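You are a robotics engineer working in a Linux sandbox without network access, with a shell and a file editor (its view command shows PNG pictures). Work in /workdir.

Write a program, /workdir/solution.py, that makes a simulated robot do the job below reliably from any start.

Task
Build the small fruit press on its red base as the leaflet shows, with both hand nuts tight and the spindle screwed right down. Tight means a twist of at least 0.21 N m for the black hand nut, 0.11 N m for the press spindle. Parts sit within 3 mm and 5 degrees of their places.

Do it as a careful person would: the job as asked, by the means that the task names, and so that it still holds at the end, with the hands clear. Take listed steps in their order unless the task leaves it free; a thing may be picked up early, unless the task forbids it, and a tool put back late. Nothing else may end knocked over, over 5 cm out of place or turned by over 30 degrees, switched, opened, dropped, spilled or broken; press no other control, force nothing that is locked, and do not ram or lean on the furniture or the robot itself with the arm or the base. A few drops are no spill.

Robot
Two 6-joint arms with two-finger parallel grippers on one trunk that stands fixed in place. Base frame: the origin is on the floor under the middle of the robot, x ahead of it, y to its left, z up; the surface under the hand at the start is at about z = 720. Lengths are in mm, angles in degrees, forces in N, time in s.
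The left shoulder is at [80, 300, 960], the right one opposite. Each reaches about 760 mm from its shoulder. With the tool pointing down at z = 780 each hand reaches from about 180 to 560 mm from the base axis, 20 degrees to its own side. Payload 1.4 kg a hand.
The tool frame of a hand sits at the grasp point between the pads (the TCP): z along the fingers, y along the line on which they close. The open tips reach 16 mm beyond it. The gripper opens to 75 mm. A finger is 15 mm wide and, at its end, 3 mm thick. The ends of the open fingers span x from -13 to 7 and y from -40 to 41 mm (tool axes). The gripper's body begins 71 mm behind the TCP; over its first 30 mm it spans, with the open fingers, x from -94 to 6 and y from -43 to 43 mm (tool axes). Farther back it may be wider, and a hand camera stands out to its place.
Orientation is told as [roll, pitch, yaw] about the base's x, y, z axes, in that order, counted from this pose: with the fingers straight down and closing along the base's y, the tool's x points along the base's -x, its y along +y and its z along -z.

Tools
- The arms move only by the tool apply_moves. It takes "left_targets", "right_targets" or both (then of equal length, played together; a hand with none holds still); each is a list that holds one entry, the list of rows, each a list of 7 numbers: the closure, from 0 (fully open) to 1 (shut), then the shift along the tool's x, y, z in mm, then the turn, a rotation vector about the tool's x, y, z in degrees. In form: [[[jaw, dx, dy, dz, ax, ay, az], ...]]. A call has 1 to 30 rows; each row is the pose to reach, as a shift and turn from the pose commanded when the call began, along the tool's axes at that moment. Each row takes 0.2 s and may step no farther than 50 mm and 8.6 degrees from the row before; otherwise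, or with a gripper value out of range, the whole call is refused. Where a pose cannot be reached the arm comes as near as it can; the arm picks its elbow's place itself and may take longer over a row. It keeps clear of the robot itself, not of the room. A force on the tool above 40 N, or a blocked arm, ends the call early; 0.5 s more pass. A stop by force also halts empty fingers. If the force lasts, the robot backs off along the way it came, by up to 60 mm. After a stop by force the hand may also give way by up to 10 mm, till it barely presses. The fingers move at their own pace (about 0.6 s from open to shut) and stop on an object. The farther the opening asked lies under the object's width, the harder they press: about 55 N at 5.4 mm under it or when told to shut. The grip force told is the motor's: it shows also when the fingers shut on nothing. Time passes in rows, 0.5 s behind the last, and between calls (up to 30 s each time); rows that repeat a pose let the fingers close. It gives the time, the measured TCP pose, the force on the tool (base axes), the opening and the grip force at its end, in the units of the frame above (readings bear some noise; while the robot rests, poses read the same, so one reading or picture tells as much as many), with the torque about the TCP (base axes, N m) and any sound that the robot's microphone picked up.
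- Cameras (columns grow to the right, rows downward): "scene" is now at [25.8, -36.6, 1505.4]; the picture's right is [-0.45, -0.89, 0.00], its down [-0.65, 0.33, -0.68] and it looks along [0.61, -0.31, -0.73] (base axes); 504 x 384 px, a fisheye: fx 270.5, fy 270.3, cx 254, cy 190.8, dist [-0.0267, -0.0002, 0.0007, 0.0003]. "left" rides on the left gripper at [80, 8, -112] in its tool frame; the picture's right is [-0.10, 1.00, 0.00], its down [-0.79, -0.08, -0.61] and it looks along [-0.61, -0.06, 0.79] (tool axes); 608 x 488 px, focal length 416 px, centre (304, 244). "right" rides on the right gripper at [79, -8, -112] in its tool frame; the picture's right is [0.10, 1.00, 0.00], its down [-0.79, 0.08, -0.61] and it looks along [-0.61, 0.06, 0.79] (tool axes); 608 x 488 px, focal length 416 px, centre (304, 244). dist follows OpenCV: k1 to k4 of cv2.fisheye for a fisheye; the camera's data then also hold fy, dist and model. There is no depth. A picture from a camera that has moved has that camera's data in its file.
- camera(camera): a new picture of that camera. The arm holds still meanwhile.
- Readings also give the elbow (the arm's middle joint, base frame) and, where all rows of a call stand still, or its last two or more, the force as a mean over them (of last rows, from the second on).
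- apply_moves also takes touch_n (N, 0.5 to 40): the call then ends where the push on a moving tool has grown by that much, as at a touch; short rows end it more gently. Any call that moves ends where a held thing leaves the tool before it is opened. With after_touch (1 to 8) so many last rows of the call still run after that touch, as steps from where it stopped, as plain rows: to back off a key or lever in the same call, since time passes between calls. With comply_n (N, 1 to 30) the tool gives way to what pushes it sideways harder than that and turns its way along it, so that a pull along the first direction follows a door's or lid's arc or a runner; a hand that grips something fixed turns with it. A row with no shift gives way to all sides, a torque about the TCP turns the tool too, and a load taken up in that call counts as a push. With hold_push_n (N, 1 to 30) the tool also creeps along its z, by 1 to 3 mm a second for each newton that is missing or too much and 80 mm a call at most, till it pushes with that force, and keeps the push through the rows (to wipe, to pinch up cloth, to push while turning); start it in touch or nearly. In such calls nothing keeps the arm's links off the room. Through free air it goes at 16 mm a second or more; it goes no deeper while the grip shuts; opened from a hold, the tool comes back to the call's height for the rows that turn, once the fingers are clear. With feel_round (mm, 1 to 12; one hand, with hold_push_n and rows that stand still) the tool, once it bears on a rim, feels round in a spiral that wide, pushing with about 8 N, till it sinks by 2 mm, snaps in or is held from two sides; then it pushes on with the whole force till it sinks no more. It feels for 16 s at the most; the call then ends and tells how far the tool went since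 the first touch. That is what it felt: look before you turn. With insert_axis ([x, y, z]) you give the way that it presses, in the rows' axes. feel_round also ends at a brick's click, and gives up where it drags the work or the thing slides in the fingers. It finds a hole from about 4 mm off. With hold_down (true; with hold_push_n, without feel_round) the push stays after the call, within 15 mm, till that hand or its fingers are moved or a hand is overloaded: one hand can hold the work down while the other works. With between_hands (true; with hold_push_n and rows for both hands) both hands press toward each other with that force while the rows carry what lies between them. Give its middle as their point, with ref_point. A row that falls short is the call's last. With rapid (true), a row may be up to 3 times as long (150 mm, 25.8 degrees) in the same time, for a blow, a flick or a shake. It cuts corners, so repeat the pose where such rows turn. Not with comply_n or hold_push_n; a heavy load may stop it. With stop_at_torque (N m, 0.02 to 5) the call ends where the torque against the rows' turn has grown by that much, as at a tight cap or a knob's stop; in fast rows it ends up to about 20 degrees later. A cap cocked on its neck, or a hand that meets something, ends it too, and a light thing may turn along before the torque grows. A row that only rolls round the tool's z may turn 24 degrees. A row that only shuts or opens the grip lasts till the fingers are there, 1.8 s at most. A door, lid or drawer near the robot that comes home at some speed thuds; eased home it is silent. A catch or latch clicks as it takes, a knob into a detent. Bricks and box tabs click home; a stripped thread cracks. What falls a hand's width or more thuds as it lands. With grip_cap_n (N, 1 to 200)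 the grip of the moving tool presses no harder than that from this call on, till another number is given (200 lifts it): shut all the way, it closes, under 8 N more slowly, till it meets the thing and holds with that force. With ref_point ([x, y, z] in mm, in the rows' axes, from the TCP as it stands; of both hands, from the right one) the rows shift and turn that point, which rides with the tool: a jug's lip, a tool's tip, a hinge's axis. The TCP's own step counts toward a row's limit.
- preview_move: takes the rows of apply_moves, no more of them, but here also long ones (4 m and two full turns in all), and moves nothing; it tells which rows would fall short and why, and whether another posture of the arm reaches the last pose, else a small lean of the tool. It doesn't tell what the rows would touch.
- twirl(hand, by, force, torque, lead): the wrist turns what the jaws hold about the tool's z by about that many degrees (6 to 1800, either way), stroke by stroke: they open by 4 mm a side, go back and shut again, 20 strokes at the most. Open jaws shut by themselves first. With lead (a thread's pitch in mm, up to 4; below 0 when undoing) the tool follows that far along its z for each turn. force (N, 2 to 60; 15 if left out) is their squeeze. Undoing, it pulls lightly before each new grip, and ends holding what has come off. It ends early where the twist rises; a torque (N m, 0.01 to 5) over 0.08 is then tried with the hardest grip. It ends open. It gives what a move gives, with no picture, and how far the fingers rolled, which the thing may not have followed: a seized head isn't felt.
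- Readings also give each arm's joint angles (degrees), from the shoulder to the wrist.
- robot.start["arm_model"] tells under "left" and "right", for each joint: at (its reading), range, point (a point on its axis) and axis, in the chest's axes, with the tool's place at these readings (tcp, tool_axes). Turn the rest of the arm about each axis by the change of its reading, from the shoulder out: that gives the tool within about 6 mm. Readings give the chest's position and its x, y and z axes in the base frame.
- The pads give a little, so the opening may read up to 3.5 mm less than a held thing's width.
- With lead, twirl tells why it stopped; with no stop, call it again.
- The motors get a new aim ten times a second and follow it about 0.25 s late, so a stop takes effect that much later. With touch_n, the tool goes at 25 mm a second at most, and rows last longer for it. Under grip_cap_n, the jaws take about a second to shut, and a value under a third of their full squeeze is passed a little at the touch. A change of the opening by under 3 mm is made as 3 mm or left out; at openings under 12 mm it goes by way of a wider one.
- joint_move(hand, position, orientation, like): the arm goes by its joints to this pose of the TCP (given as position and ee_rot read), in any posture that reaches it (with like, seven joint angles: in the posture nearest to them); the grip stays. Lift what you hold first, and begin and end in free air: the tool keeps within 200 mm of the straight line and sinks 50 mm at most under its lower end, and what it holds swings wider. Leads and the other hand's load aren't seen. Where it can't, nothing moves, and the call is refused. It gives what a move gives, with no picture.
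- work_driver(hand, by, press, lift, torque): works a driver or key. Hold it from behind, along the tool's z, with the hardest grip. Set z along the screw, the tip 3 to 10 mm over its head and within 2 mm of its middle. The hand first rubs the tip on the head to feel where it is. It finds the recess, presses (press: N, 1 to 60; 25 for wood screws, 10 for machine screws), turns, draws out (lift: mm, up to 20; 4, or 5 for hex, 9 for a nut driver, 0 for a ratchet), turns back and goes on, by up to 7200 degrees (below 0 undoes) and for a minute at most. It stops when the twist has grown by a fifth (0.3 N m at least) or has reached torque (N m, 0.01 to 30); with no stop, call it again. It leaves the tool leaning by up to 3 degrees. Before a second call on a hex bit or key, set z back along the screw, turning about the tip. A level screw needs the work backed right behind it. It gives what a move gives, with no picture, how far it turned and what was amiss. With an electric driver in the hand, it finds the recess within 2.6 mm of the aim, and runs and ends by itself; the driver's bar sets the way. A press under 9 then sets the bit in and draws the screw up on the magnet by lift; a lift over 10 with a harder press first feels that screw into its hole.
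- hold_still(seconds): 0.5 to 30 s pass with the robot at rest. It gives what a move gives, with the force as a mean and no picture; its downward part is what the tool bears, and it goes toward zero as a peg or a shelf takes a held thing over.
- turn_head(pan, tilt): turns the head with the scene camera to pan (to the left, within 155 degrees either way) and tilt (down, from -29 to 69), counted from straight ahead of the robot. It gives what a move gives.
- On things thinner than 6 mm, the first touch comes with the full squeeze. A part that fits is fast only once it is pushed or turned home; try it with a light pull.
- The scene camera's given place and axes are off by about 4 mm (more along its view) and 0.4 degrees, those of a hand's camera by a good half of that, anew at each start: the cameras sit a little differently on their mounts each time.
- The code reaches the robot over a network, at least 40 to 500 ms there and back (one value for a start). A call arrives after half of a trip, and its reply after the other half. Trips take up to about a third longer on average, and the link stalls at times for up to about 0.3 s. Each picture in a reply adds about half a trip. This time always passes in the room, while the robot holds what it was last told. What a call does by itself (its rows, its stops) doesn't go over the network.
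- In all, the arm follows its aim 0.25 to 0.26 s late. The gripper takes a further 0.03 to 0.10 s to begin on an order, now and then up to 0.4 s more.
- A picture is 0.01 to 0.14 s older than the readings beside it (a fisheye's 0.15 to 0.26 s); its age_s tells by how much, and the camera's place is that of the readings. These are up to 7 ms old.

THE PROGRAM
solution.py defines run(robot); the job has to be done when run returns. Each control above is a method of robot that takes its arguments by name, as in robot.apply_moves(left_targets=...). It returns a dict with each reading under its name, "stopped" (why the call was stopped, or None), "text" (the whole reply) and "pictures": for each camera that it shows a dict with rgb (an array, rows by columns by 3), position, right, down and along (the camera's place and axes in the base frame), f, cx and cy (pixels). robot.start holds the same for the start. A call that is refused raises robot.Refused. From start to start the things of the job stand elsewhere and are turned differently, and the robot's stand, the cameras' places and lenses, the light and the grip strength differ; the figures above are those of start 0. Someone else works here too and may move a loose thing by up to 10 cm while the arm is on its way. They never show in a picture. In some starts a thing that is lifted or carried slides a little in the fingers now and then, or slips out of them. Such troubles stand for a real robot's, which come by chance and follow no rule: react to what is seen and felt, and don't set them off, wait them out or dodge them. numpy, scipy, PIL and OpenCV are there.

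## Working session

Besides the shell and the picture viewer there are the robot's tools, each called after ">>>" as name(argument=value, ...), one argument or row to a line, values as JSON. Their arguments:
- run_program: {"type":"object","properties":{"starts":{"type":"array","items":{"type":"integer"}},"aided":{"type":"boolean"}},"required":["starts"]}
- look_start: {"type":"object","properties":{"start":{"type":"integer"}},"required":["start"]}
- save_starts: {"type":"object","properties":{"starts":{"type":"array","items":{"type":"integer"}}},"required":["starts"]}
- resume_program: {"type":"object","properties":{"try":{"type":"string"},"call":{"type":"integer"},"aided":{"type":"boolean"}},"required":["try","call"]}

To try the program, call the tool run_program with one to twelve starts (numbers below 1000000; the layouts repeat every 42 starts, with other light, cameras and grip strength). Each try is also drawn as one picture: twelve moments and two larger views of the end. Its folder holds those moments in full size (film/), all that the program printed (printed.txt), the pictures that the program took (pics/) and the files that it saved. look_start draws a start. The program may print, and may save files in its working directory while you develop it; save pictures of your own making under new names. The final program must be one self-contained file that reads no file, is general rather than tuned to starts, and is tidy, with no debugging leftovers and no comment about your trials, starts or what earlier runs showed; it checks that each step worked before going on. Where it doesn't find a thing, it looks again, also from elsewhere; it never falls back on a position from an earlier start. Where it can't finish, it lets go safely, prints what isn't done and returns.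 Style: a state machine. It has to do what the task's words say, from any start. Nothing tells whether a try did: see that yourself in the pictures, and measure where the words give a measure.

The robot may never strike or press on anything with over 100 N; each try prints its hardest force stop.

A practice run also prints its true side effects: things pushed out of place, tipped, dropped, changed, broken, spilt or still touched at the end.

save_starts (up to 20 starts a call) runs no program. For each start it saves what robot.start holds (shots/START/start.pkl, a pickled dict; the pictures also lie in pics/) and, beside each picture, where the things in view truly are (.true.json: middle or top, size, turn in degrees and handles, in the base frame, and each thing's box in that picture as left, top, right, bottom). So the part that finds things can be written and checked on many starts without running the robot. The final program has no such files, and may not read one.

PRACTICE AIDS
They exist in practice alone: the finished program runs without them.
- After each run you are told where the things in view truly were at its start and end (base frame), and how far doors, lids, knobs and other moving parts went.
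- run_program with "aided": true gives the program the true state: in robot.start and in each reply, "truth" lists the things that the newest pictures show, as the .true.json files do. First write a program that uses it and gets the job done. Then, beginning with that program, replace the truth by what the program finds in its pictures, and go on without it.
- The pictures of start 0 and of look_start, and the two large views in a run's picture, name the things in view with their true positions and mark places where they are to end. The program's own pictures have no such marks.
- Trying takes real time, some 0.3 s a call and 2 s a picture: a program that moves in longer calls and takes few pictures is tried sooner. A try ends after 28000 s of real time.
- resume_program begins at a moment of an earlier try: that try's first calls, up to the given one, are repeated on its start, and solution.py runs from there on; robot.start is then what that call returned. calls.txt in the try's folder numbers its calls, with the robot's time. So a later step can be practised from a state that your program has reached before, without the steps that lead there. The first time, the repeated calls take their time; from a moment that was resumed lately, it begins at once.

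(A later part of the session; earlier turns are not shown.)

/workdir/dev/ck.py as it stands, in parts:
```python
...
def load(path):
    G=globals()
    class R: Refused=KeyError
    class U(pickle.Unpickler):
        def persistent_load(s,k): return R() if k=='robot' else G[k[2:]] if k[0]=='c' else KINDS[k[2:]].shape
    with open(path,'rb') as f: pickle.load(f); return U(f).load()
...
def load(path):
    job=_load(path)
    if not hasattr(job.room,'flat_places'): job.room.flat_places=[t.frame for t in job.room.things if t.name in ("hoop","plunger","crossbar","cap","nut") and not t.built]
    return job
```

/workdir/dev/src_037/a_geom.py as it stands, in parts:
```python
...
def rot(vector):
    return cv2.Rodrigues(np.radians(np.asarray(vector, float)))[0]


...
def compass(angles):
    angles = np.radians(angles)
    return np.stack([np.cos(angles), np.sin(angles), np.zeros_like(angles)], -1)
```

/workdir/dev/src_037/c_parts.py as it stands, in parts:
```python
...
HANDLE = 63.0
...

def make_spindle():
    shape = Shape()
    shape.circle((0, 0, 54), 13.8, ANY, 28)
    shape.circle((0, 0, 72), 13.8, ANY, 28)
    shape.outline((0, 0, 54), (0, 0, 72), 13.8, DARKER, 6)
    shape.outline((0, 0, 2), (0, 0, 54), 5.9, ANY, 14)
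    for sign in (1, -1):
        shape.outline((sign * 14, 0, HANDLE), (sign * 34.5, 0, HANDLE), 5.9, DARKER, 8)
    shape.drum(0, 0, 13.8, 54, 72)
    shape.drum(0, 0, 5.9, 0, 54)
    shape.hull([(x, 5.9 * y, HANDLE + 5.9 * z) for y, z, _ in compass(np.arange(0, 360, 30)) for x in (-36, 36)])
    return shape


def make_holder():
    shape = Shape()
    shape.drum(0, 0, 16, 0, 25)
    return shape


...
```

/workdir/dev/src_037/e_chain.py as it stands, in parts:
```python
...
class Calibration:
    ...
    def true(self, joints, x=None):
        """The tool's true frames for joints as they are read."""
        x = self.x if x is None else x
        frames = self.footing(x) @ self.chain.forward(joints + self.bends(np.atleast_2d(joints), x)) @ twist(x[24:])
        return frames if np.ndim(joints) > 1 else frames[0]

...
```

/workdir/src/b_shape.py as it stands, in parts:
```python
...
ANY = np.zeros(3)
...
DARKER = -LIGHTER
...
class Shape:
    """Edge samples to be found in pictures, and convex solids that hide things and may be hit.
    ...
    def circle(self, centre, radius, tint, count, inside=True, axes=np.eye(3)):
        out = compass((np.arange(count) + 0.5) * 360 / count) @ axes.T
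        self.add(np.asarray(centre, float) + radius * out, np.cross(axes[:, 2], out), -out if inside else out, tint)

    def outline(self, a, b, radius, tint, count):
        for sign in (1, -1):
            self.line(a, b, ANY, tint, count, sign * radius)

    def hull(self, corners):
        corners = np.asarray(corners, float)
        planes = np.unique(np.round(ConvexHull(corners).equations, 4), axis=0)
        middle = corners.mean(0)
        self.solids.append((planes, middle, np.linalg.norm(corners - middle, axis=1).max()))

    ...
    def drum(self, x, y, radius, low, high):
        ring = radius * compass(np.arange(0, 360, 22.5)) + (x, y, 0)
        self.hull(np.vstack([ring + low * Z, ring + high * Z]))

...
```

```bash
cd /workdir; cat src/j_survey.py
```

```text
# ---------------------------------------------------------------- finding the parts on the table

BOARD = 6.0
LOOKOUT = np.array([-5500.0, 0, 8300])
WAYS = np.vstack([compass(np.arange(0, 180, 22.5)), unit(compass(np.arange(0, 360, 45.0)) + Z), Z])
SURVEY_SPOTS = {"left": ((-130, 110), (70, 180), (100, 290), (-40, 300), (-160, 270)),
                "right": ((-130, -90), (70, -150), (-80, -310), (90, -310))}
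TABLE_AREA = np.array([(-265, -480), (270, 420)])
PRESS_AREA = np.array([(-120, -140), (120, 140)])


def dark(r, g, b):
    return (g < 0.7) | (g < 1.1) & (r < 1.4 * b)


def red(r, g, b):
    return r > 1.6 * g


def yellow(r, g, b):
    return (b < 0.6 * g) & (g > 0.45) & (r < 2 * g)


def wooden(r, g, b):
    return (g > 0.3) & (r < 2.4 * g) & (r > 1.25 * b)


def standing(height, yaw_step):
    return [upright(0, 0, height, yaw) for yaw in range(-90, 90, yaw_step)]


# For each part: its paint, the heights at which it may stand, and by what step its turn is sought.
APPEARANCE = {"crossbar": (red, [0], 2), "hoop": (dark, [0], 180), "plunger": (wooden, [0], 180),
              "nut": (dark, [0, BOARD], 180), "spindle": (dark, [BOARD], 5), "cap": (yellow, [0, BOARD], 180),
              "stave": (wooden, [0, 26], 10)}
# For each part: the step and the range of its long axis's lean, and how many turns about that axis to try.
TUMBLES = {"crossbar": (5, 55, 90, 6), "hoop": (6, 0, 72, 1), "plunger": (8, 4, 116, 1), "nut": (18, 0, 180, 1),
           "spindle": (14, 14, 154, 9), "cap": (18, 0, 180, 1), "stave": (9, 9, 90, 6)}


def tumbles(name):
    """The frames of a part that lies or leans in any way, with its middle over the origin and its lowest edge at 0."""
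    step, lowest, highest, spins = TUMBLES[name]
    shape, frames = KINDS[name].shape, []
    lengthwise = rot(-90 * Y) if name == "crossbar" else np.eye(3)
    for lean in np.arange(lowest, highest + 1, step):
        yaws = np.linspace(0, 360, int(360 * abs(np.sin(np.radians(lean))) / step) + 1, endpoint=False)
        for yaw, spin in itertools.product(yaws, np.arange(spins) * 180 / spins):
            rotation = rot(yaw * Z) @ rot(lean * Y) @ rot(spin * Z) @ lengthwise
            x, y, _ = rotation @ shape.middle
            frames.append(pose((-x, -y, -(shape.points @ rotation[2]).min()), rotation))
    return frames


def flipped(shape, frame):
    return turned(frame, 180 * frame[:3, 0], carry(frame, shape.middle))


def find_base(view):
    """The base's frame from a view of the head's camera, or None."""
    back = inv(view.told)
    fit = Fit(view, [make_base()], lambda x: [back @ upright(470 + x[0], x[1], TABLE, x[2])], [150, 150, 15])
    fit.search(30, [(x, y, yaw) for x in (-70, 70) for y in (-140, 0, 140) for yaw in range(-15, 16, 5)])
    fit.refine((1.5, 0.8, 0.6))
    LOG('find_base', fit.x, fit.found, fit.share)
    return view.told @ fit.scene(fit.x)[0] if fit.found[0] > 150 and fit.share[0] > 0.5 else None


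class Shot:
    """A hand camera's view from a known place; hand is the screen that the gripper makes in it.

    Its maps have half the picture's size. They tell where the gripper leaves it free, how high known things
    stand in it, and, from 0 to 255, how much it shows a paint or an edge that runs in one of the WAYS.
    """

    def __init__(self, view, eye, hand):
        self.view, self.eye, self.hand = view, eye, hand
        self.free = np.float32(self.heights(hand[0], eye @ hand[1]) == 0)
        self.known = np.zeros(self.free.shape, np.float32)
        self.level = np.median(view.rgb[::2, ::2, 1][self.free > 0])
        self.evidence, rays = {}, self.rays(1)
        for cue in (dark, red, yellow, wooden, *range(len(WAYS))):
            if callable(cue):
                found = np.float32(cue(*np.moveaxis(view.rgb / self.level, 2, 0)))
            else:
                x, y, z = np.float32(WAYS[cue] @ eye[:3, :3])
                run = unit(np.stack([x, y]) - rays * z)
                found = view.edges(run[..., 1:], -run[..., :1])
            found = cv2.GaussianBlur(cv2.dilate(found, np.ones((3, 3))), (0, 0), 0.9)
            self.evidence[cue] = np.uint8(255 * cv2.resize(found, self.free.shape[::-1], interpolation=cv2.INTER_AREA))
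        view.maps.clear()

    def rays(self, step):
        """The slopes of the rays through every so many pixels."""
        pixels = np.meshgrid(np.arange(0, self.view.width, step), np.arange(0, self.view.height, step))
        return np.float32((np.stack(pixels, -1) + (step - 1) / 2 - self.view.centre) / self.view.focal)

    def heights(self, shape, frame):
        """A map of how high over the floor the rays meet a shape at this frame; 0 where they don't."""
        rays = self.rays(4)
        far = carry(self.eye, 900 * np.c_[rays.reshape(-1, 2), np.ones(rays.size // 2)])
        shares = shape.cover(carry(inv(frame), far), (inv(frame) @ self.eye)[:3, 3], 2.5)
        heights = (shares > 0) * (far[:, 2] + shares * (self.eye[2, 3] - far[:, 2]))
        return np.float32(heights).reshape(rays.shape[:2]).repeat(2, 0).repeat(2, 1)

    def screens(self, things):
        return [self.hand] + [(thing.shape, inv(self.eye) @ thing.frame, 1.5) for thing in things]

    def rectify(self, picture, corner, cell, size):
        """A map as it falls on a level grid with its first cell at this corner."""
        (fx, fy), (cx, cy), back = self.view.focal / 2, self.view.centre / 2 - 0.25, inv(self.eye)
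        mapping = [[fx, 0, cx], [0, fy, cy], [0, 0, 1]] @ np.c_[cell * back[:3, 1], cell * back[:3, 0], carry(back, corner)]
        return cv2.warpPerspective(picture, mapping, size[::-1], flags=cv2.INTER_LINEAR | cv2.WARP_INVERSE_MAP)


def shoot(arm, spot, yaw, distance=390):
    """Looks at a spot on the table from well above, if it can with the hand turned by about yaw."""
    arm.travel(arm.lookout(spot, yaw, 5, distance))
    view = arm.look()
    arm.sight_base(view)
    SHOT(arm)
    return Shot(view, arm.eye, arm.screens()[0])


class Lattice:
    """What the shots show at the cells of a box over the table.

    Known things blot out what lies behind them; in a flat box, also what lies before them.
    """

    RIM = 135

    def __init__(self, shots, origin, area, cell, height=0):
        self.shots, self.cell, self.rim = shots, cell, int(self.RIM / cell)
        self.corner = origin + (*area[0], 0)
        self.size = (int(height / cell) + 1, *((area[1] - area[0]) / cell).astype(int).tolist())
        self.volumes = {}

    def layer(self, cue, level):
        """For each cell at this level, how well the shots that see it agree on the cue."""
        corner = self.corner + self.cell * np.array([-self.rim, -self.rim, level])
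        grid = corner, self.cell, tuple(count + 2 * self.rim for count in self.size[1:])
        total, weight = 0.0, 0.3
        for shot in self.shots:
            free = shot.free * (shot.known < (corner[2] + 4 if self.size[0] > 1 else TABLE))
            total, weight = total + shot.rectify(free * shot.evidence[cue], *grid), weight + shot.rectify(free, *grid)
        return total / weight

    def support(self, points, cues):
        """For each cell, the mean evidence for the cues at these points about it."""
        (levels, rows, columns), total = self.size, np.zeros(self.size, np.uint16)
        for (i, j, k), cue in zip((np.round(points / self.cell).astype(int) + (self.rim, self.rim, 0)).tolist(), cues):
            if cue not in self.volumes:
                self.volumes[cue] = np.zeros((levels + 2 * self.rim, rows + 2 * self.rim, columns + 2 * self.rim), np.uint8), set()
            volume, filled = self.volumes[cue]
            for level in set(range(k, k + levels)) - filled:
                volume[level] = self.layer(cue, level)
                filled.add(level)
            total += volume[k:k + levels, i:i + rows, j:j + columns]
        return total * np.float32(1 / 255 / len(points))

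    def scores(self, shape, paint, rest):
        eye = carry(inv(rest), LOOKOUT)
        points, sides = shape.seen_from(eye)
        seen = np.flatnonzero(shape.cover(points, eye) == 0)
        seen = seen[np.linspace(0, len(seen) - 1, min(len(seen), 45 if self.size[0] > 1 else 250)).astype(int)]
        ways = np.abs(shape.tangents[seen] @ rest[:3, :3].T @ WAYS.T).argmax(1).tolist()
        edge, inner = (np.maximum(carry(rest, at[seen]), (-np.inf, -np.inf, 0)) for at in (points, points + 2 * sides))
        return self.support(edge, ways) * (0.3 + self.support(inner[::3], itertools.repeat(paint)))

    def candidates(self, shape, paint, rests):
        """The shape's frames where it fits better than all round, from the likeliest on."""
        best, choice = np.zeros(self.size, np.float32), np.zeros(self.size, int)
        for index, rest in enumerate(rests):
            scores = self.scores(shape, paint, rest)
            choice[scores > best] = index
            np.maximum(best, scores, out=best)
        peaks = np.argwhere((best > 0) & (best == maximum_filter(best, (3, *[int(22.5 / self.cell)] * 2))))
        for k, i, j in sorted(peaks, key=lambda at: -best[tuple(at)]):
            yield pose(self.corner + self.cell * np.array([i, j, k])) @ rests[choice[k, i, j]]


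class JointFit(Fit):
    """Fits the whole pose of one shape to several shots at once."""

    def __init__(self, shots, shape, frame, sigma, things):
        self.shots, self.things = shots, things
        self.place = lambda x: frame @ pose(shape.middle) @ twist(x) @ pose(-shape.middle)
        backs = np.array([inv(shot.eye) for shot in shots])
        super().__init__(None, [shape] * len(shots), lambda x: backs @ self.place(x), sigma)

    def traces(self):
        return [Trace(shot.view, shape, frame, shot.screens(self.things))
                for shot, shape, frame in zip(self.shots, self.shapes, self.scene(self.x))]


def nudged(frame, x):
    return shifted(turned(frame, x[3] * Z, frame[:3, 3]), x[:3])


def overlap(shape, frame, thing):
    skin, cores = (thing.shape.distance(carry(inv(thing.frame) @ frame, points)) < -2
                   for points in (shape.points[::2], [middle for _, middle, _ in shape.solids]))
    return skin.mean() > 0.08 or cores.mean() > 0.3


class Match:
    """A shape's frame, and how many of its visible samples lay on edges."""

    def __init__(self, frame, found, expected):
        self.frame = frame
        self.merit = found - 1.5 * (expected - found)
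        self.share = found / (expected + 12)


class Survey:
    """Seeks the parts in several shots at once. Once the work has begun, they may also have fallen over."""

    def __init__(self, room, shots, begun):
        self.room, self.shots, self.begun, self.origin = room, shots, begun, room.base.frame[:3, 3]

    def mask(self, thing):
        for shot in self.shots:
            shot.known = np.maximum(shot.known, shot.heights(thing.shape, thing.frame))

    def add(self, thing):
        self.room.add(thing)
        self.mask(thing)

    def vacant(self, shape, frame):
        return not any(overlap(shape, frame, thing) for thing in self.room.things)

    def borne(self, shape, frame):
        """Tells if a shape at this frame has something to rest on."""
        points = carry(frame, shape.points)
        gaps = [thing.shape.distance(carry(inv(thing.frame), points - 4 * Z)).min() for thing in self.room.things]
        return points[:, 2].min() < TABLE + BOARD + 6 or min(gaps) < 5

    def candidates(self, shape, paint, rests, count, area=TABLE_AREA, cell=2.5, height=0):
        """The likeliest frames of the shape, leaving out the places of the things that are known."""
        frames = Lattice(self.shots, self.origin, area, cell, height).candidates(shape, paint, rests)
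        return list(itertools.islice((f for f in frames if self.vacant(shape, f) and self.borne(shape, f)), count))

    def examine(self, shape, paint, frame, others=()):
        """Fits the shape in each shot, near this frame."""
        found, expected, painted, moves = 0, 0, 0, np.zeros(4)
        for shot in self.shots:
            back, screens = inv(shot.eye), shot.screens([*self.room.things, *others])
            fit = Fit(shot.view, [shape], lambda x: [back @ nudged(frame, x)], [2.5, 2.5, 1.5, 1.5], screens)
            trace = fit.traces()[0]
            if len(trace.points) >= 10:
                fit.refine((2.5, 1.2, 0.7))
                found, expected, moves = found + fit.found[0], expected + fit.expected[0], moves + fit.found[0] * fit.x
                inner = trace.pixels + (2.5 + trace.offsets(fit.scene(fit.x)[0]))[:, None] * trace.normals
                painted += fit.expected[0] * paint(*(shot.view.colours(inner) / shot.level).T).mean()
        LOG('   exam', frame[:3, 3], yaw_of(frame), found, expected, found / (expected + 12), painted / max(expected, 1))
        return Match(nudged(frame, moves / max(found, 1)), found * min(painted / max(0.8 * expected, 1), 1), expected)

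    def find_racks(self, former):
        """Finds the two racks, and the staves that stand in them."""
        full, rack, stave = make_full_rack(), make_rack(), KINDS["stave"].shape
        rated = []
        for frame in former + self.candidates(full, wooden, standing(0, 3), 7):
            frame = self.examine(full, wooden, frame).frame
            frame[2, 3] = TABLE
            parts = [Thing("rack", rack, frame)] + [Thing("stave", stave, frame @ slot) for slot in SLOTS]
            matches = [self.examine(part.shape, wooden, part.frame, set(parts) - {part}) for part in parts]
            present = [0] + [index for index in range(1, 6) if matches[index].share > 0.64]
            rated.append((sum(matches[index].merit for index in present), [parts[index] for index in present]))
            LOG('  rack', frame[:3, 3], rated[-1][0], present)
        for merit, parts in sorted(rated, key=lambda pair: -pair[0]):
            if len(self.room.named("rack")) < 2 and merit > 0 and self.vacant(full, parts[0].frame):
                for part in parts:
                    self.add(part)

    def fallen_matches(self, name, paint):
        """Seeks a part that lies or leans anyhow, on the table or on the press."""
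        kind, rests, matches = KINDS[name], tumbles(name), []
        shape, sigma = kind.shape, [4, 4, 4, 6, 6, 0.01 if kind.turns == ROUND else 10]
        for area, height in ((TABLE_AREA, 28), (PRESS_AREA, 200)):
            for frame in self.candidates(shape, paint, rests, 8, area, 4, height):
                centre = carry(frame, shape.middle)
                shots = [shot for shot in self.shots if shot.view.within(shot.view.project(carry(inv(shot.eye), centre)), -30)]
                for start in (frame, flipped(shape, frame)):
                    fit = JointFit(shots, shape, start, sigma, self.room.things).refine((5, 3, 2, 1.2))
                    matches.append(self.examine(shape, paint, fit.place(fit.x)))
        return [match for match in matches if match.share > 0.72 and match.merit > 110]

    def find(self, name, count, lost):
        """Seeks so many parts standing; also fallen, if one was lost or they don't all stand."""
        shape, (paint, heights, step), enough = KINDS[name].shape, APPEARANCE[name], 0.76 if name == "stave" else 0.64
        LOG('  find', name)
        matches = [self.examine(shape, paint, frame) for height in heights
                   for frame in self.candidates(shape, paint, standing(height, step), count + 3)]
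        if lost == name or self.begun and sum(match.share > enough for match in matches) < count:
            matches += self.fallen_matches(name, paint)
        for match in sorted(matches, key=lambda match: -match.merit):
            if count and match.share > enough and self.vacant(shape, match.frame):
                self.add(Thing(name, shape, match.frame))
                count -= 1

    def take_stock(self, wanted, lost):
        """Replaces the room's loose things by those that the shots show. Tells which wanted parts are missing."""
        room = self.room
        racks, holders = room.named("rack"), room.named("holder")
        room.things[:] = [thing for thing in room.things if thing.built]
        for shot in self.shots:
            shot.known[:] = 0
        for thing in room.things:
            self.mask(thing)
        if "stave" in wanted:
            self.find_racks([rack.frame for rack in racks])
        else:
            for rack in racks:
                self.add(rack)
        missing = []
        for name in APPEARANCE:
            if wanted.count(name) > len(room.loose(name)):
                self.find(name, wanted.count(name) - len(room.loose(name)), lost)
            missing += [name] * (wanted.count(name) - len(room.loose(name)))
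        room.things += [Thing("holder", make_holder(), spindle.frame) for spindle in room.loose("spindle")
                        if not spindle.fallen] or holders
        return missing
```

```bash
cd /workdir; cat dev/q9.py | head -40; cd dev; python3 q9.py '037*' | cut -c1-260; ls -d ../*037* ../*/037* 2>/dev/null | head
```

```text
from off import *
for f in sorted(glob.glob(f'/workdir/runs/{sys.argv[1]}/looks.pkl')):
    L=pickle.load(open(f,'rb')); out=[]; last={}
    for l in L:
        for t in l['truth']:
            k=KIND.get(t['name'])
            if k in('plunger','cap','hoop') and abs(t['centre'][0]-475)<9 and abs(t['centre'][1]+58)<9 and t['centre'][2]<{'plunger':817,'cap':885,'hoop':840}[k]:
                c=(t['centre'][0]-475,t['centre'][1]+58)
                if last.get(k)!=c: last[k]=c; out.append('%s%d(%s):%g,%g'%(k[0],l['n'],(l['load'] or '-')[:3],*c))
    print(f.split('/')[-2],' '.join(out))
037_start62 h420(-):1,0 p450(-):0,-2 c476(-):-2,-2 p476(-):-2,-2
037_start64 h409(-):-1,1 p439(-):-1,-1 p481(cap):-1,-2 c491(-):-2,2 p491(-):-3,2
037_start66 h378(-):-1,-1 p403(-):-1,-1 c427(-):-3,1 p427(-):-3,2
037_start69 h380(-):-1,0 p404(-):1,-1 c429(-):-2,0 p429(-):-3,1 h694(nut):1,0
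037_start70 h438(-):0,0 p463(-):-1,-1 c489(-):-2,-2 p489(-):-2,-2
037_start73 h454(-):1,1 p481(-):-2,-1 c503(-):-1,-1 p503(-):-1,-1
037_start79 h442(-):-2,-2 p471(-):-3,-1 c496(-):-2,0 p496(-):-3,0
037_start80 h431(-):-1,0 p456(-):1,0 c483(-):-1,3 p483(-):-1,3
../runs/037_start62
../runs/037_start64
../runs/037_start66
../runs/037_start69
../runs/037_start70
../runs/037_start73
../runs/037_start79
../runs/037_start80
```

```bash
cd /workdir/runs; for s in 64 69 80; do echo == $s; awk '/MOVE plunger/{p=1} /MOVE crossbar/{p=0} p' 037_start$s/log.txt | grep -v -e TEXT -e route -e '->' -e CHECKPOINT | awk '/STATE bring/{p=1} /MOVE/{p=0; print} p' | cut -c1-150; done
```

```text
== 64
838 MOVE plunger right 2.21 (28, 20) [ 561.03 -355.85  719.7 ] 0.0 [476.74 -47.95 746.  ] final
849 STATE bring t 746.0 call 419
857   HELD [0.09 0.52 1.6 ] 0 est 0.43 op 27.0
861   load plunger [-0.48  0.02 -0.9   0.05 -0.23 -0.01] [102] [0.85] op 27.0
861   base right [ 0.41  0.1  -0.02 -0.06  0.03 -0.02] [48] [0.91]
861   hover [ -0.19   3.33 126.11   0.36  -0.16   0.42]
869   HELD [ 0.06 -1.45  0.84] 0 est 0.24 op 27.0
873   load plunger [-0.53 -0.03 -0.72  0.02 -0.24 -0.  ] [105] [0.89] op 27.0
873   base right [-0.82  0.24 -0.29  0.04 -0.1  -0.03] [44] [0.86]
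873   hover [-1.67  0.18 35.83 -0.18  0.22  0.04]
873 STATE fit t 762.9 call 427
879   peck [0. 0.] [-2.16 -1.28 14.6  -0.13  0.48 -0.15] [ 2.5  0.6 -0.2]
880    creep [-2.14 -1.75  4.64] [ 2.   2.2 -0.8]
881    creep [-2.22 -1.71 -0.64] [0.8 0.8 0.6]
882    creep [-2.29 -1.72 -0.84] [2.2 0.8 4.2]
883    creep [-1.5  -1.2  -0.32] [6.  3.9 3.5]
883 STATE let_go t 775.2 call 435
886 STATE check t 779.5 call 438
887   base right [ 0.76 -0.87  0.25 -0.16  0.    0.07] [80] [0.85]
887   fit plunger [-1.86 -0.13 -0.21  0.09 -0.13 -0.  ] [109] [0.93]
887 CHECK plunger [-1.86 -0.13 -0.21  0.09 -0.13 -0.  ] [109] [0.93]
887 STATE tick_off t 779.5 call 439
887 STATE choose t 779.5 call 439
889 MOVE cap left 16.27 (30, 30) [422.13 239.21 725.69] 0.0 [476.74 -47.95 875.3 ] final
907 STATE bring t 799.1 call 448
918   HELD [-2.97  0.23  1.79] 0 est 0.18 op 28.8
919   load cap [ 0.94  0.04 -0.13 -0.01  0.23 -0.  ] [36] [0.95] op 28.8
919   base left [-0.76  0.3   0.27 -0.05 -0.09 -0.06] [45] [0.83]
919   hover [-0.68 -2.64 52.77 -0.18  0.05 -0.13]
923   HELD [-0.97  1.66  0.91] 0 est 0.16 op 28.8
925   load cap [ 1.09  0.12 -0.36 -0.03  0.44  0.  ] [36] [0.95] op 28.8
925   base left [ 0.91 -0.34 -0.39  0.06  0.08  0.1 ] [60] [0.8]
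925   hover [-1.64  2.35 22.64  0.17  0.41  0.18]
925   fit plunger [-2.06  1.1   1.37 -0.08 -0.02 -0.  ] [72] [0.9]
925 STATE fit t 810.6 call 454
930   peck [0. 0.] [-1.44 -0.27  5.22  0.04  0.37  0.  ] [-5.5  5.   0.5]
931    creep [-1.32 -0.04  5.8 ] [0.4 0.2 0.9]
932    creep [-1.89 -0.1   5.91] [ 2.1 -0.8  3.4]
936   peck [0. 0.] [-1.83  0.4   5.84  0.11  0.57  0.14] [ 5.5 -4.6  5.1]
938    creep [-1.75  0.46  5.63] [ 0.6 -0.3  2.3]
939    creep [-1.61  0.46  5.73] [ 1.8 -1.6  1.9]
943   peck [-0.6 -0.8] [-1.94 -0.96  5.92  0.12  0.47 -0.05] [ 2.  -0.4  3.9]
945    creep [-1.6  -0.98  5.81] [-0.3  0.9  0.2]
946    creep [-1.55 -1.09  5.31] [-4.4  3.9  2.4]
952   peck [0.6 1. ] [-0.75  3.19  5.24 -0.06  0.37 -0.05] [-5.3  4.6  2.3]
953    creep [-0.39  3.34  5.73] [ 1.  -2.3  4. ]
955    creep [-0.92  3.46  5.63] [ 1.1 -0.4  2.3]
959   HELD [-1.95 -0.53  1.07] 1 est 0.06 op 28.8
960   load cap [ 1.34  0.16 -0.75 -0.   -0.57 -0.01] [38] [1.] op 28.8
965   peck [ 1.2 -0.8] [-1.87  0.27 -2.78  0.22  1.27  0.14] [-2.2  1.6 -1.1]
967    creep [-1.15  0.09 -3.26] [-3.3  3.4  3. ]
968    creep [-1.06  1.08 -2.85] [ 1.3 -2.   4.6]
968 STATE let_go t 852.0 call 487
971 STATE check t 856.2 call 490
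971   base left [ 0.18 -0.43  0.2  -0.15  0.03 -0.06] [86] [0.85]
971   fit cap [-0.81  1.5  -1.54 -0.22 -0.14 -0.  ] [46] [0.88]
971 CHECK cap [-0.81  1.5  -1.54 -0.22 -0.14 -0.  ] [46] [0.88]
971 STATE tick_off t 856.2 call 491
971 STATE choose t 856.2 call 491
== 69
808 MOVE plunger right -4.07 (28, 35) [ 651.9  -368.4   720.09] 0.0 [479.8  -56.56 746.  ] final
820 STATE bring t 755.1 call 389
826   HELD [ 1.25 -0.28  0.3 ] 1 est 1.12 op 26.9
829   load plunger [-0.36 -0.11 -0.05  0.08 -0.07 -0.03] [86] [0.86] op 26.9
829   base right [-0.26  0.24  0.05 -0.06 -0.06 -0.06] [44] [0.86]
829   hover [ -4.43   1.34 120.83   0.06   0.96   0.  ]
836   HELD [-0.25  1.   -0.24] 0 est 0.25 op 26.9
840   load plunger [-0.19 -0.13 -0.18  0.08 -0.18 -0.02] [86] [0.86] op 26.9
840   base right [ 0.38  0.05 -0.22  0.05  0.09  0.1 ] [32] [0.71]
840   hover [-0.12 -0.96 36.7  -0.09  0.07 -0.19]
840 STATE fit t 767.9 call 394
846   peck [0. 0.] [-4.39 -0.64 13.43 -0.08  0.86  0.04] [-5.9 -3.3 -1.1]
847    creep [-3.88 -0.6   6.36] [ 0.6  0.9 -0.8]
848    creep [-4.02 -0.58  0.78] [0.5 0.1 0.2]
850    creep [-3.38 -1.18  0.17] [0.9 0.8 4. ]
852    creep [-2.79 -1.46 -0.15] [-4.2 -3.1  2.1]
852 STATE let_go t 779.9 call 400
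855 STATE check t 784.6 call 403
856   base right [-0.16  0.95  0.31  0.09 -0.   -0.02] [70] [0.82]
856   fit plunger [-0.25 -1.02  0.57  0.14  0.24 -0.  ] [72] [0.87]
856 CHECK plunger [-0.25 -1.02  0.57  0.14  0.24 -0.  ] [72] [0.87]
856 STATE tick_off t 784.6 call 404
856 STATE choose t 784.6 call 404
858 MOVE cap left 12.55 (30, 30) [455.53 248.37 720.36] 0.0 [479.8  -56.56 875.3 ] final
874 STATE bring t 806.3 call 413
883   HELD [-3.17  1.88  0.26] 0 est 0.27 op 29.1
884   load cap [ 2.57 -0.03 -0.23  0.01  0.77 -0.  ] [42] [1.] op 29.1
884   base left [-0.42  0.06  0.31 -0.   -0.02  0.02] [44] [0.86]
884   hover [-1.84 -2.55 52.2  -0.07  0.51  0.08]
891   HELD [-0.5   1.69  0.78] 0 est 0.19 op 29.1
893   load cap [ 2.65 -0.01 -0.33  0.02  0.8  -0.01] [41] [0.95] op 29.1
893   base left [ 0.52 -0.21 -0.39  0.07  0.04  0.11] [56] [0.81]
893   hover [-0.37  1.3  23.77  0.18 -0.09  0.01]
893   fit plunger [ 0.07  0.11  0.79  0.01 -0.09 -0.  ] [67] [0.89]
893 STATE fit t 819.5 call 421
897   peck [0. 0.] [-3.25 -0.31 -1.96 -0.04  1.38  0.06] [ 0.6 -0.8  0.5]
899    creep [-2.89 -0.81 -2.68] [ 1.1 -0.4  3.2]
900    creep [-2.84 -0.8  -2.67] [ 2.  -1.9  3.7]
900 STATE let_go t 826.7 call 425
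904 STATE check t 831.4 call 428
904   base left [-0.01  0.09  0.2  -0.05  0.04 -0.07] [69] [0.83]
904   fit cap [-1.83 -0.94 -0.86 -0.22  0.31  0.  ] [49] [0.91]
904 CHECK cap [-1.83 -0.94 -0.86 -0.22  0.31  0.  ] [49] [0.91]
904 STATE tick_off t 831.4 call 429
904 STATE choose t 831.4 call 429
== 80
922 MOVE plunger right -6.03 (28, 35) [ 660.55 -339.56  720.07] 0.0 [478.88 -64.11 746.  ] final
935 STATE bring t 864.9 call 440
941   HELD [ 0.98  0.69 -0.55] 1 est 1.34 op 26.9
943   load plunger [ 0.16 -0.07  0.08  0.08 -0.33 -0.02] [83] [0.9] op 26.9
943   base right [ 0.72 -0.08  0.51  0.01  0.07  0.03] [41] [0.85]
943   hover [ -5.26  -0.79 119.6   -0.61   0.91  -0.05]
948   HELD [0.69 0.05 0.55] 0 est 0.3 op 26.9
949   load plunger [ 0.25 -0.11 -0.05  0.05 -0.37 -0.02] [83] [0.9] op 26.9
949   base right [ 0.09  0.02  0.29 -0.03 -0.03 -0.06] [41] [0.84]
949   hover [-0.17 -1.26 37.01 -0.13  0.2  -0.06]
949 STATE fit t 878.1 call 446
953   peck [0. 0.] [-3.24  0.57 13.95  0.05  0.6   0.03] [-3.  -1.5 -0.8]
954    creep [-3.37  0.18  5.83] [-1.6 -0.1 -1.4]
956    creep [-3.52  0.23 -0.36] [ 1.4  0.5 -0.6]
957    creep [-2.98  0.38 -0.86] [0.  0.5 3.9]
958    creep [ 0.43  1.03 -1.21] [ 0.9 -0.3  4.7]
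958 STATE let_go t 888.5 call 452
961 STATE check t 893.6 call 455
962   base right [-0.53  0.13 -0.11  0.01 -0.12 -0.03] [55] [0.85]
962   fit plunger [ 0.06 -0.22  0.59 -0.18 -0.05  0.  ] [57] [0.8]
962 CHECK plunger [ 0.06 -0.22  0.59 -0.18 -0.05  0.  ] [57] [0.8]
962 STATE tick_off t 893.6 call 456
962 STATE choose t 893.6 call 456
963 MOVE cap left 12.69 (30, 30) [389.14 237.68 720.69] 0.0 [478.88 -64.11 875.3 ] final
978 STATE bring t 915.3 call 465
988   HELD [-0.41  0.62  1.93] 0 est 0.21 op 28.8
989   load cap [-0.21 -0.01 -0.43  0.   -0.2  -0.  ] [38] [1.] op 28.8
989   base left [-0.1   0.33 -0.07 -0.02  0.02  0.02] [43] [0.81]
989   hover [ 0.99 -3.04 51.63 -0.18 -0.14 -0.46]
996   HELD [-0.89  0.93  0.24] 0 est 0.26 op 28.8
997   load cap [ 0.01  0.02 -0.8   0.01 -0.05 -0.01] [38] [1.] op 28.8
997   base left [ 0.08 -0.63  0.15  0.1   0.03  0.03] [43] [0.88]
997   hover [-1.47 -0.52 21.82 -0.07  0.48 -0.08]
997   fit plunger [ 0.68  1.05  0.72  0.02 -0.04 -0.  ] [74] [0.93]
997 STATE fit t 930.8 call 474
1001   peck [0. 0.] [-3.28  0.22 -0.17 -0.06  0.92 -0.04] [-4.5  3.4 -1.6]
1002    creep [-2.77  0.6  -2.15] [ 0.8 -0.2  3.1]
1004    creep [-2.92  0.54 -2.47] [-0.7  1.4  2.6]
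1005    creep [-2.78  0.47 -2.48] [0.1 0.4 3.5]
1005 STATE let_go t 939.4 call 479
1008 STATE check t 944.3 call 482
1009   base left [ 0.06  0.34  0.23 -0.12 -0.02 -0.02] [70] [0.91]
1009   fit cap [-1.82 -0.16 -0.99 -0.26  0.11 -0.  ] [55] [0.98]
1009 CHECK cap [-1.82 -0.16 -0.99 -0.26  0.11 -0.  ] [55] [0.98]
1009 STATE tick_off t 944.3 call 483
1009 STATE choose t 944.3 call 483
```

```bash
cd /workdir/dev; cat q11.py; cat q10.py; cat off.py
```

```text
from q3 import *
D=dict(top_r=12.4,top_z=72.,cham_z=70.4,hub_r=13.9,low=54.,hz=HANDLE,end_x=36.,end_r=5.2,rod=5.9,tip_z=0.,tip_r=4.8,shank=5.9)
def make(top_r,top_z,cham_z,hub_r,low,hz,end_x,end_r,rod,tip_z,tip_r,shank):
    shape=Shape()
    shape.circle((0,0,low),hub_r,ANY,24); shape.circle((0,0,cham_z),hub_r,ANY,16); shape.circle((0,0,top_z),top_r,ANY,16)
    shape.outline((0,0,low),(0,0,cham_z),hub_r,DARKER,6); shape.outline((0,0,3),(0,0,low),shank,ANY,12)
    shape.circle((0,0,tip_z),tip_r,ANY,12)
    for sign in (1,-1):
        shape.outline((sign*14,0,hz),(sign*34.5,0,hz),rod,DARKER,8); shape.circle((sign*end_x,0,hz),end_r,DARKER,14,axes=rot(90*Y))
    ring=compass(np.arange(0,360,22.5))
    shape.hull(np.vstack([ring*r+z*Z for r,z in((hub_r,low),(hub_r,cham_z),(top_r,top_z))]))
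    shape.hull(np.vstack([ring*r+z*Z for r,z in((tip_r,tip_z),(shank,3),(shank,low))]))
    shape.hull([(x*s,r*y,hz+r*z) for y,z,_ in compass(np.arange(0,360,30)) for x,r in((end_x-0.8,rod),(end_x,end_r)) for s in(1,-1)])
    return shape
V=[]; seen={}; prev=None
for L in looks('03[1247]*'):
    if L['load']=='spindle':
        key=(L['dir'],L['side'],round(L['opening']/10))
        if key in seen or L['st']=='35': continue
        seen[key]=1; V.append((viewof(L),inv(L['mount'])@L['as_taken'],Mock(L).screens(0),L))
    else:
        sp=[t for t in L['things'] if t[0]=='spindle' and t[3]]
        if sp: pass
import sys
def poses(shape,X0=None):
    F=[]
    for k,(v,f,sc,L) in enumerate(V):
        g=inv(L['mount'])
        starts=[X0[k]] if X0 else [(0,0,0,0,t,0) for t in(-3,0,3)]
        F.append(max((Fit(v,[shape],lambda x,f=f,g=g:[g@twist(x)@inv(g)@f],[1.5,.6,1.5,.5,2,.5],sc,s).refine((1.5,.8,.6) if X0 else (4,2,1,.6)) for s in starts),key=lambda f:f.found[0]-.5*f.expected[0]))
    return F
if __name__=='__main__':
  F=poses(make(**D)); print(len(V))
  for it in range(2):
    for k in D:
        sc={}
        for d in (-1.2,-.6,-.3,0,.3,.6,1.2) if it==0 else (-.4,-.2,0,.2,.4):
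            E=dict(D); E[k]+=d*(2 if k in('end_x','tip_z') else 1); G=poses(make(**E),[f.x for f in F]); sc[round(E[k],2)]=sum(f.found[0]-.5*f.expected[0] for f in G)
        D[k]=max(sc,key=sc.get); print(k,{a:int(b) for a,b in sc.items()},flush=True)
    F=poses(make(**D))
  print(D)
  for f in F: print(f.x,f.found,f.share)
  sheet([crop(f.view,f.traces(),2,240,0.55)[:,130:350] for f in F][-16:],8)
from q3 import *
ims=[]; seen={}
for L in looks(sys.argv[1]):
    if L['load']!='spindle': continue
    key=(L['dir'],L['side'],round(L['opening']/10))
    if key not in seen: seen[key]=L['as_taken']
    L['as_taken']=seen[key]
    v=viewof(L); h,lg=est(L,v); m=Mock(L)
    fit=Fit(v,[SH['spindle']],lambda x:[inv(L['mount'])@h],[1],m.screens(0))
    print(L['dir'][-11:],L['f'],'tilt %.0f'%lean_of(inv(L['as_taken'])@pose((0,0,0),DOWNWARD)),lg[2],lg[3],lg[4])
    im=crop(v,fit.traces(),2,220,0.55); ims.append(im[:,110:330].copy()); cv2.putText(ims[-1],L['st']+' %d'%L['f'],(2,14),0,0.5,(0,255,255))
sheet(ims[-16:],8)
from core import *
import json
def SHOW(*a): pass
KIND={'oak stave':'stave','iron hoop':'hoop','wooden plunger':'plunger','brass thrust cap':'cap','black hand nut':'nut','red crossbar':'crossbar','press spindle':'spindle'}
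MID={'stave':50,'hoop':10,'plunger':69.5,'cap':7,'crossbar':9,'nut':10,'spindle':37}
SH={k:v.shape for k,v in KINDS.items()}; SH.update(base=make_base(),rack=make_rack(),holder=make_holder())
def pic(d,n,side):
    f=f'{d}/pics/{n:03d}_{side}'; j=json.load(open(f+'.json')); rgb=cv2.imread(f+'.png')[...,::-1]
    return rgb,j
def looks(pat):
    for f in sorted(glob.glob(f'/workdir/runs/{pat}/looks.pkl')):
        d=f.rsplit('/',1)[0]
        P=[p for p in sorted(glob.glob(d+'/pics/*.png'),key=lambda p:int(p.rsplit('/',1)[1].split('_')[0])) if 'scene' not in p and '/000_' not in p]
        for L,p in zip(pickle.load(open(f,'rb')),P):
            assert L['side'] in p,(p,L['n']); L['dir']=d; L['st']=d.split('start')[1]; L['png']=p; yield L
def viewof(L): return mkview(cv2.imread(L['png'])[...,::-1])
def screens_of(L,eye,skip,load=None):
    hand=inv(L['mount']); S=[(make_gripper(L['opening']),hand,1.5)]
    for n,fr,built,isload in L['things']:
        if n in SH and not skip(n,built,isload): S.append((SH[n],hand@L['as_taken'] if isload else inv(eye)@fr,1.5))
    return S
```

```bash
cd /workdir; python3 - <<'E'
import json,glob
f=sorted(glob.glob('shots/0/pics/*scene*.true.json'))[0]
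j=json.load(open(f))
for t in (j if isinstance(j,list) else j.get('things',j)):
    if 'stave' not in t['name']: print({k:v for k,v in t.items() if k!='box'})
E
python3 - <<'E'
import re
p='/workdir/src/c_parts.py'; s=open(p).read()
a=s.index('def make_spindle'); b=s.index('def make_holder')
s=s[:a]+'''def make_spindle():
    shape = Shape()
    for radius, z, count in ((5.3, 0.3, 12), (14, 54.2, 24), (14, 70.7, 16), (12.4, 72.3, 16)):
        shape.circle((0, 0, z), radius, ANY, count)
    shape.outline((0, 0, 54.2), (0, 0, 70.7), 14, DARKER, 6)
    shape.outline((0, 0, 3), (0, 0, 54), 5.9, ANY, 12)
    for sign in (1, -1):
        shape.outline((sign * 14, 0, HANDLE), (sign * 34.5, 0, HANDLE), 5.6, DARKER, 8)
        shape.circle((sign * 36, 0, HANDLE), 5.1, DARKER, 14, axes=rot(90 * Y))
    shape.drum(0, 0, 14, 54.2, 70.7)
    shape.drum(0, 0, 12.4, 70.7, 72.3)
    shape.drum(0, 0, 5.6, 0.3, 54.2)
    shape.hull([(x, 5.3 * y, HANDLE + 5.3 * z) for y, z, _ in compass(np.arange(0, 360, 30)) for x in (-36, 36)])
    return shape


'''+s[b:]
open(p,'w').write(s)
E
cd dev; time python3 q10.py '03[1247]*'
```

```text
{'name': 'brass thrust cap', 'centre': [391.0, 213.0, 733.0], 'size': [30.0, 30.0, 14.0], 'yaw': -81.0, 'tilt': 0, 'foot_top_z': [726.0, 740.0]}
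{'name': 'iron hoop', 'centre': [404.0, -368.0, 730.0], 'size': [153.0, 153.0, 20.0], 'yaw': -100.0, 'tilt': 0, 'foot_top_z': [720.0, 740.0]}
{'name': 'wooden plunger', 'centre': [575.0, -355.0, 789.0], 'size': [104.0, 104.0, 139.0], 'yaw': -92.0, 'tilt': 0, 'foot_top_z': [720.0, 859.0]}
{'name': 'red crossbar', 'centre': [316.0, -37.0, 729.0], 'size': [244.0, 34.0, 18.0], 'yaw': -95.0, 'tilt': 0, 'foot_top_z': [720.0, 738.0]}
{'name': 'black hand nut', 'centre': [452.0, 211.0, 736.0], 'size': [32.0, 32.0, 20.0], 'yaw': -81.0, 'tilt': 0, 'foot_top_z': [726.0, 746.0]}
{'name': 'black hand nut', 'centre': [505.0, 244.0, 736.0], 'size': [32.0, 32.0, 20.0], 'yaw': -81.0, 'tilt': 0, 'foot_top_z': [726.0, 746.0]}
031_start17 91 tilt 35 [ 0.31 -0.07  1.36  0.16  0.48 -0.08] [76] [0.83]
031_start17 92 tilt 35 [ 0.1  -0.09  1.19  0.14  0.22 -0.08] [67] [0.73]
032_start19 92 tilt 40 [-0.03 -0.15 -0.5   0.57 -1.74 -0.12] [64] [0.74]
032_start19 93 tilt 40 [ 0.19 -0.21  1.87  0.26  1.   -0.09] [64] [0.72]
032_start19 94 tilt 40 [ 0.12 -0.18  1.45  0.24  1.23 -0.08] [70] [0.81]
032_start23 91 tilt 35 [-0.47 -0.1  -1.27 -0.23 -0.49 -0.04] [64] [0.74]
032_start29 94 tilt 35 [ 1.02 -0.1   0.39  0.09 -1.3  -0.05] [64] [0.7]
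032_start30 90 tilt 35 [-1.32  0.04  0.15 -0.33 -0.1   0.09] [65] [0.74]
032_start30 91 tilt 35 [-1.71  0.02  1.05 -0.25  0.37  0.11] [61] [0.7]
032_start30 94 tilt 35 [ 2.17 -0.08  2.5  -0.11  0.52 -0.04] [65] [0.72]
032_start30 95 tilt 35 [ 1.68 -0.11  2.88 -0.09  0.43 -0.05] [72] [0.81]
034_start31 93 tilt 40 [ 0.56 -0.26  0.16 -0.11 -1.63 -0.1 ] [69] [0.78]
034_start31 94 tilt 40 [ 0.17 -0.23  1.15 -0.2   1.8  -0.08] [64] [0.73]
034_start31 95 tilt 40 [-0.34 -0.22 -0.78 -0.07 -0.79 -0.06] [62] [0.73]
034_start31 96 tilt 40 [-0.58 -0.25 -0.35 -0.18 -0.05 -0.02] [61] [0.72]
034_start31 99 tilt 40 [-0.76 -0.03 -0.08 -0.06 -1.86 -0.01] [59] [0.69]
034_start31 100 tilt 40 [-0.74 -0.02 -0.42  0.04 -2.01  0.  ] [63] [0.74]
034_start31 101 tilt 40 [ 1.11 -0.15  0.11 -0.15 -2.34 -0.03] [61] [0.69]
034_start31 104 tilt 40 [-0.76 -0.09 -1.44  0.09 -2.42  0.03] [54] [0.64]
034_start31 105 tilt 40 [-0.81 -0.07  1.04  0.01  0.7  -0.03] [62] [0.72]
034_start31 108 tilt 40 [-1.33 -0.2   1.5  -0.14 -0.52 -0.01] [57] [0.67]
034_start31 109 tilt 40 [-0.29 -0.19  1.91 -0.2   2.47  0.01] [60] [0.7]
034_start31 112 tilt 40 [-1.13 -0.12  0.35  0.11  1.3  -0.07] [57] [0.66]
034_start31 113 tilt 40 [-3.01  0.02  0.06  0.18  5.46  0.09] [66] [0.79]
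034_start32 101 tilt 40 [ 0.83 -0.15  0.99  0.22  1.28 -0.09] [69] [0.79]
034_start33 97 tilt 35 [-0.41 -0.1   1.38  0.02  0.07  0.  ] [73] [0.82]
034_start33 98 tilt 35 [-0.11 -0.06  0.62  0.03  0.25 -0.04] [69] [0.78]
034_start34 92 tilt 35 [-0.05  0.09  1.23  0.09  0.17 -0.03] [76] [0.85]
034_start35 89 tilt 35 [ 2.72 -0.02  5.39  0.09  0.78 -0.02] [61] [0.64]
034_start35 90 tilt 35 [ 3.5  -0.1   4.78 -0.08  0.07 -0.08] [61] [0.64]
034_start35 91 tilt 35 [ 2.82 -0.    4.78  0.1   0.87 -0.03] [59] [0.62]
034_start35 92 tilt 35 [ 2.13 -0.08  5.26 -0.    1.93 -0.01] [56] [0.6]
034_start35 93 tilt 35 [ 2.28 -0.    5.09  0.03  2.   -0.03] [60] [0.64]
034_start36 92 tilt 40 [ 1.34 -0.2  -0.36 -0.6  -1.93 -0.1 ] [60] [0.67]
034_start36 93 tilt 40 [ 0.6  -0.06 -0.   -0.37 -0.94  0.05] [61] [0.7]
037_start62 97 tilt 45 [-5.49  0.08 -4.33  0.17  5.81 -0.08] [56] [0.74]
037_start64 103 tilt 45 [-0.65 -0.44  0.83 -0.43  0.59 -0.14] [62] [0.71]
037_start64 104 tilt 45 [-0.35 -0.49  0.5  -0.46  0.55 -0.15] [59] [0.68]
037_start64 105 tilt 45 [-0.53 -0.28  0.71 -0.29  0.75 -0.13] [58] [0.66]
037_start64 109 tilt 60 [ 0.53  0.13  0.96 -0.04 -0.15  0.06] [53] [0.53]
037_start64 110 tilt 60 [ 1.06  0.36 -1.54 -0.03 -1.09  0.18] [44] [0.44]
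037_start64 113 tilt 30 [-1.52 -0.01 -2.1   0.37  0.32 -0.02] [53] [0.6]
037_start66 101 tilt 40 [-1.06  0.05 -0.19  0.22 -1.82 -0.09] [61] [0.72]
037_start69 101 tilt 45 [ 0.05 -0.6   0.47  0.2  -1.41 -0.14] [67] [0.77]
037_start70 102 tilt 45 [0.81 0.01 0.73 0.17 1.45 0.13] [69] [0.8]
037_start79 100 tilt 45 [-0.07 -0.29  0.34 -0.35 -0.29 -0.05] [63] [0.74]
037_start79 101 tilt 45 [-1.55 -0.47 -0.27 -0.33 -1.78 -0.02] [64] [0.77]
037_start79 103 tilt 45 [-0.39 -0.41  0.96 -0.6   1.36 -0.1 ] [72] [0.83]
037_start80 112 tilt 45 [ 0.54  0.08  1.15  0.42 -0.21 -0.05] [62] [0.71]
real	1m50.803s
user	1m49.340s
sys	0m1.156s
```

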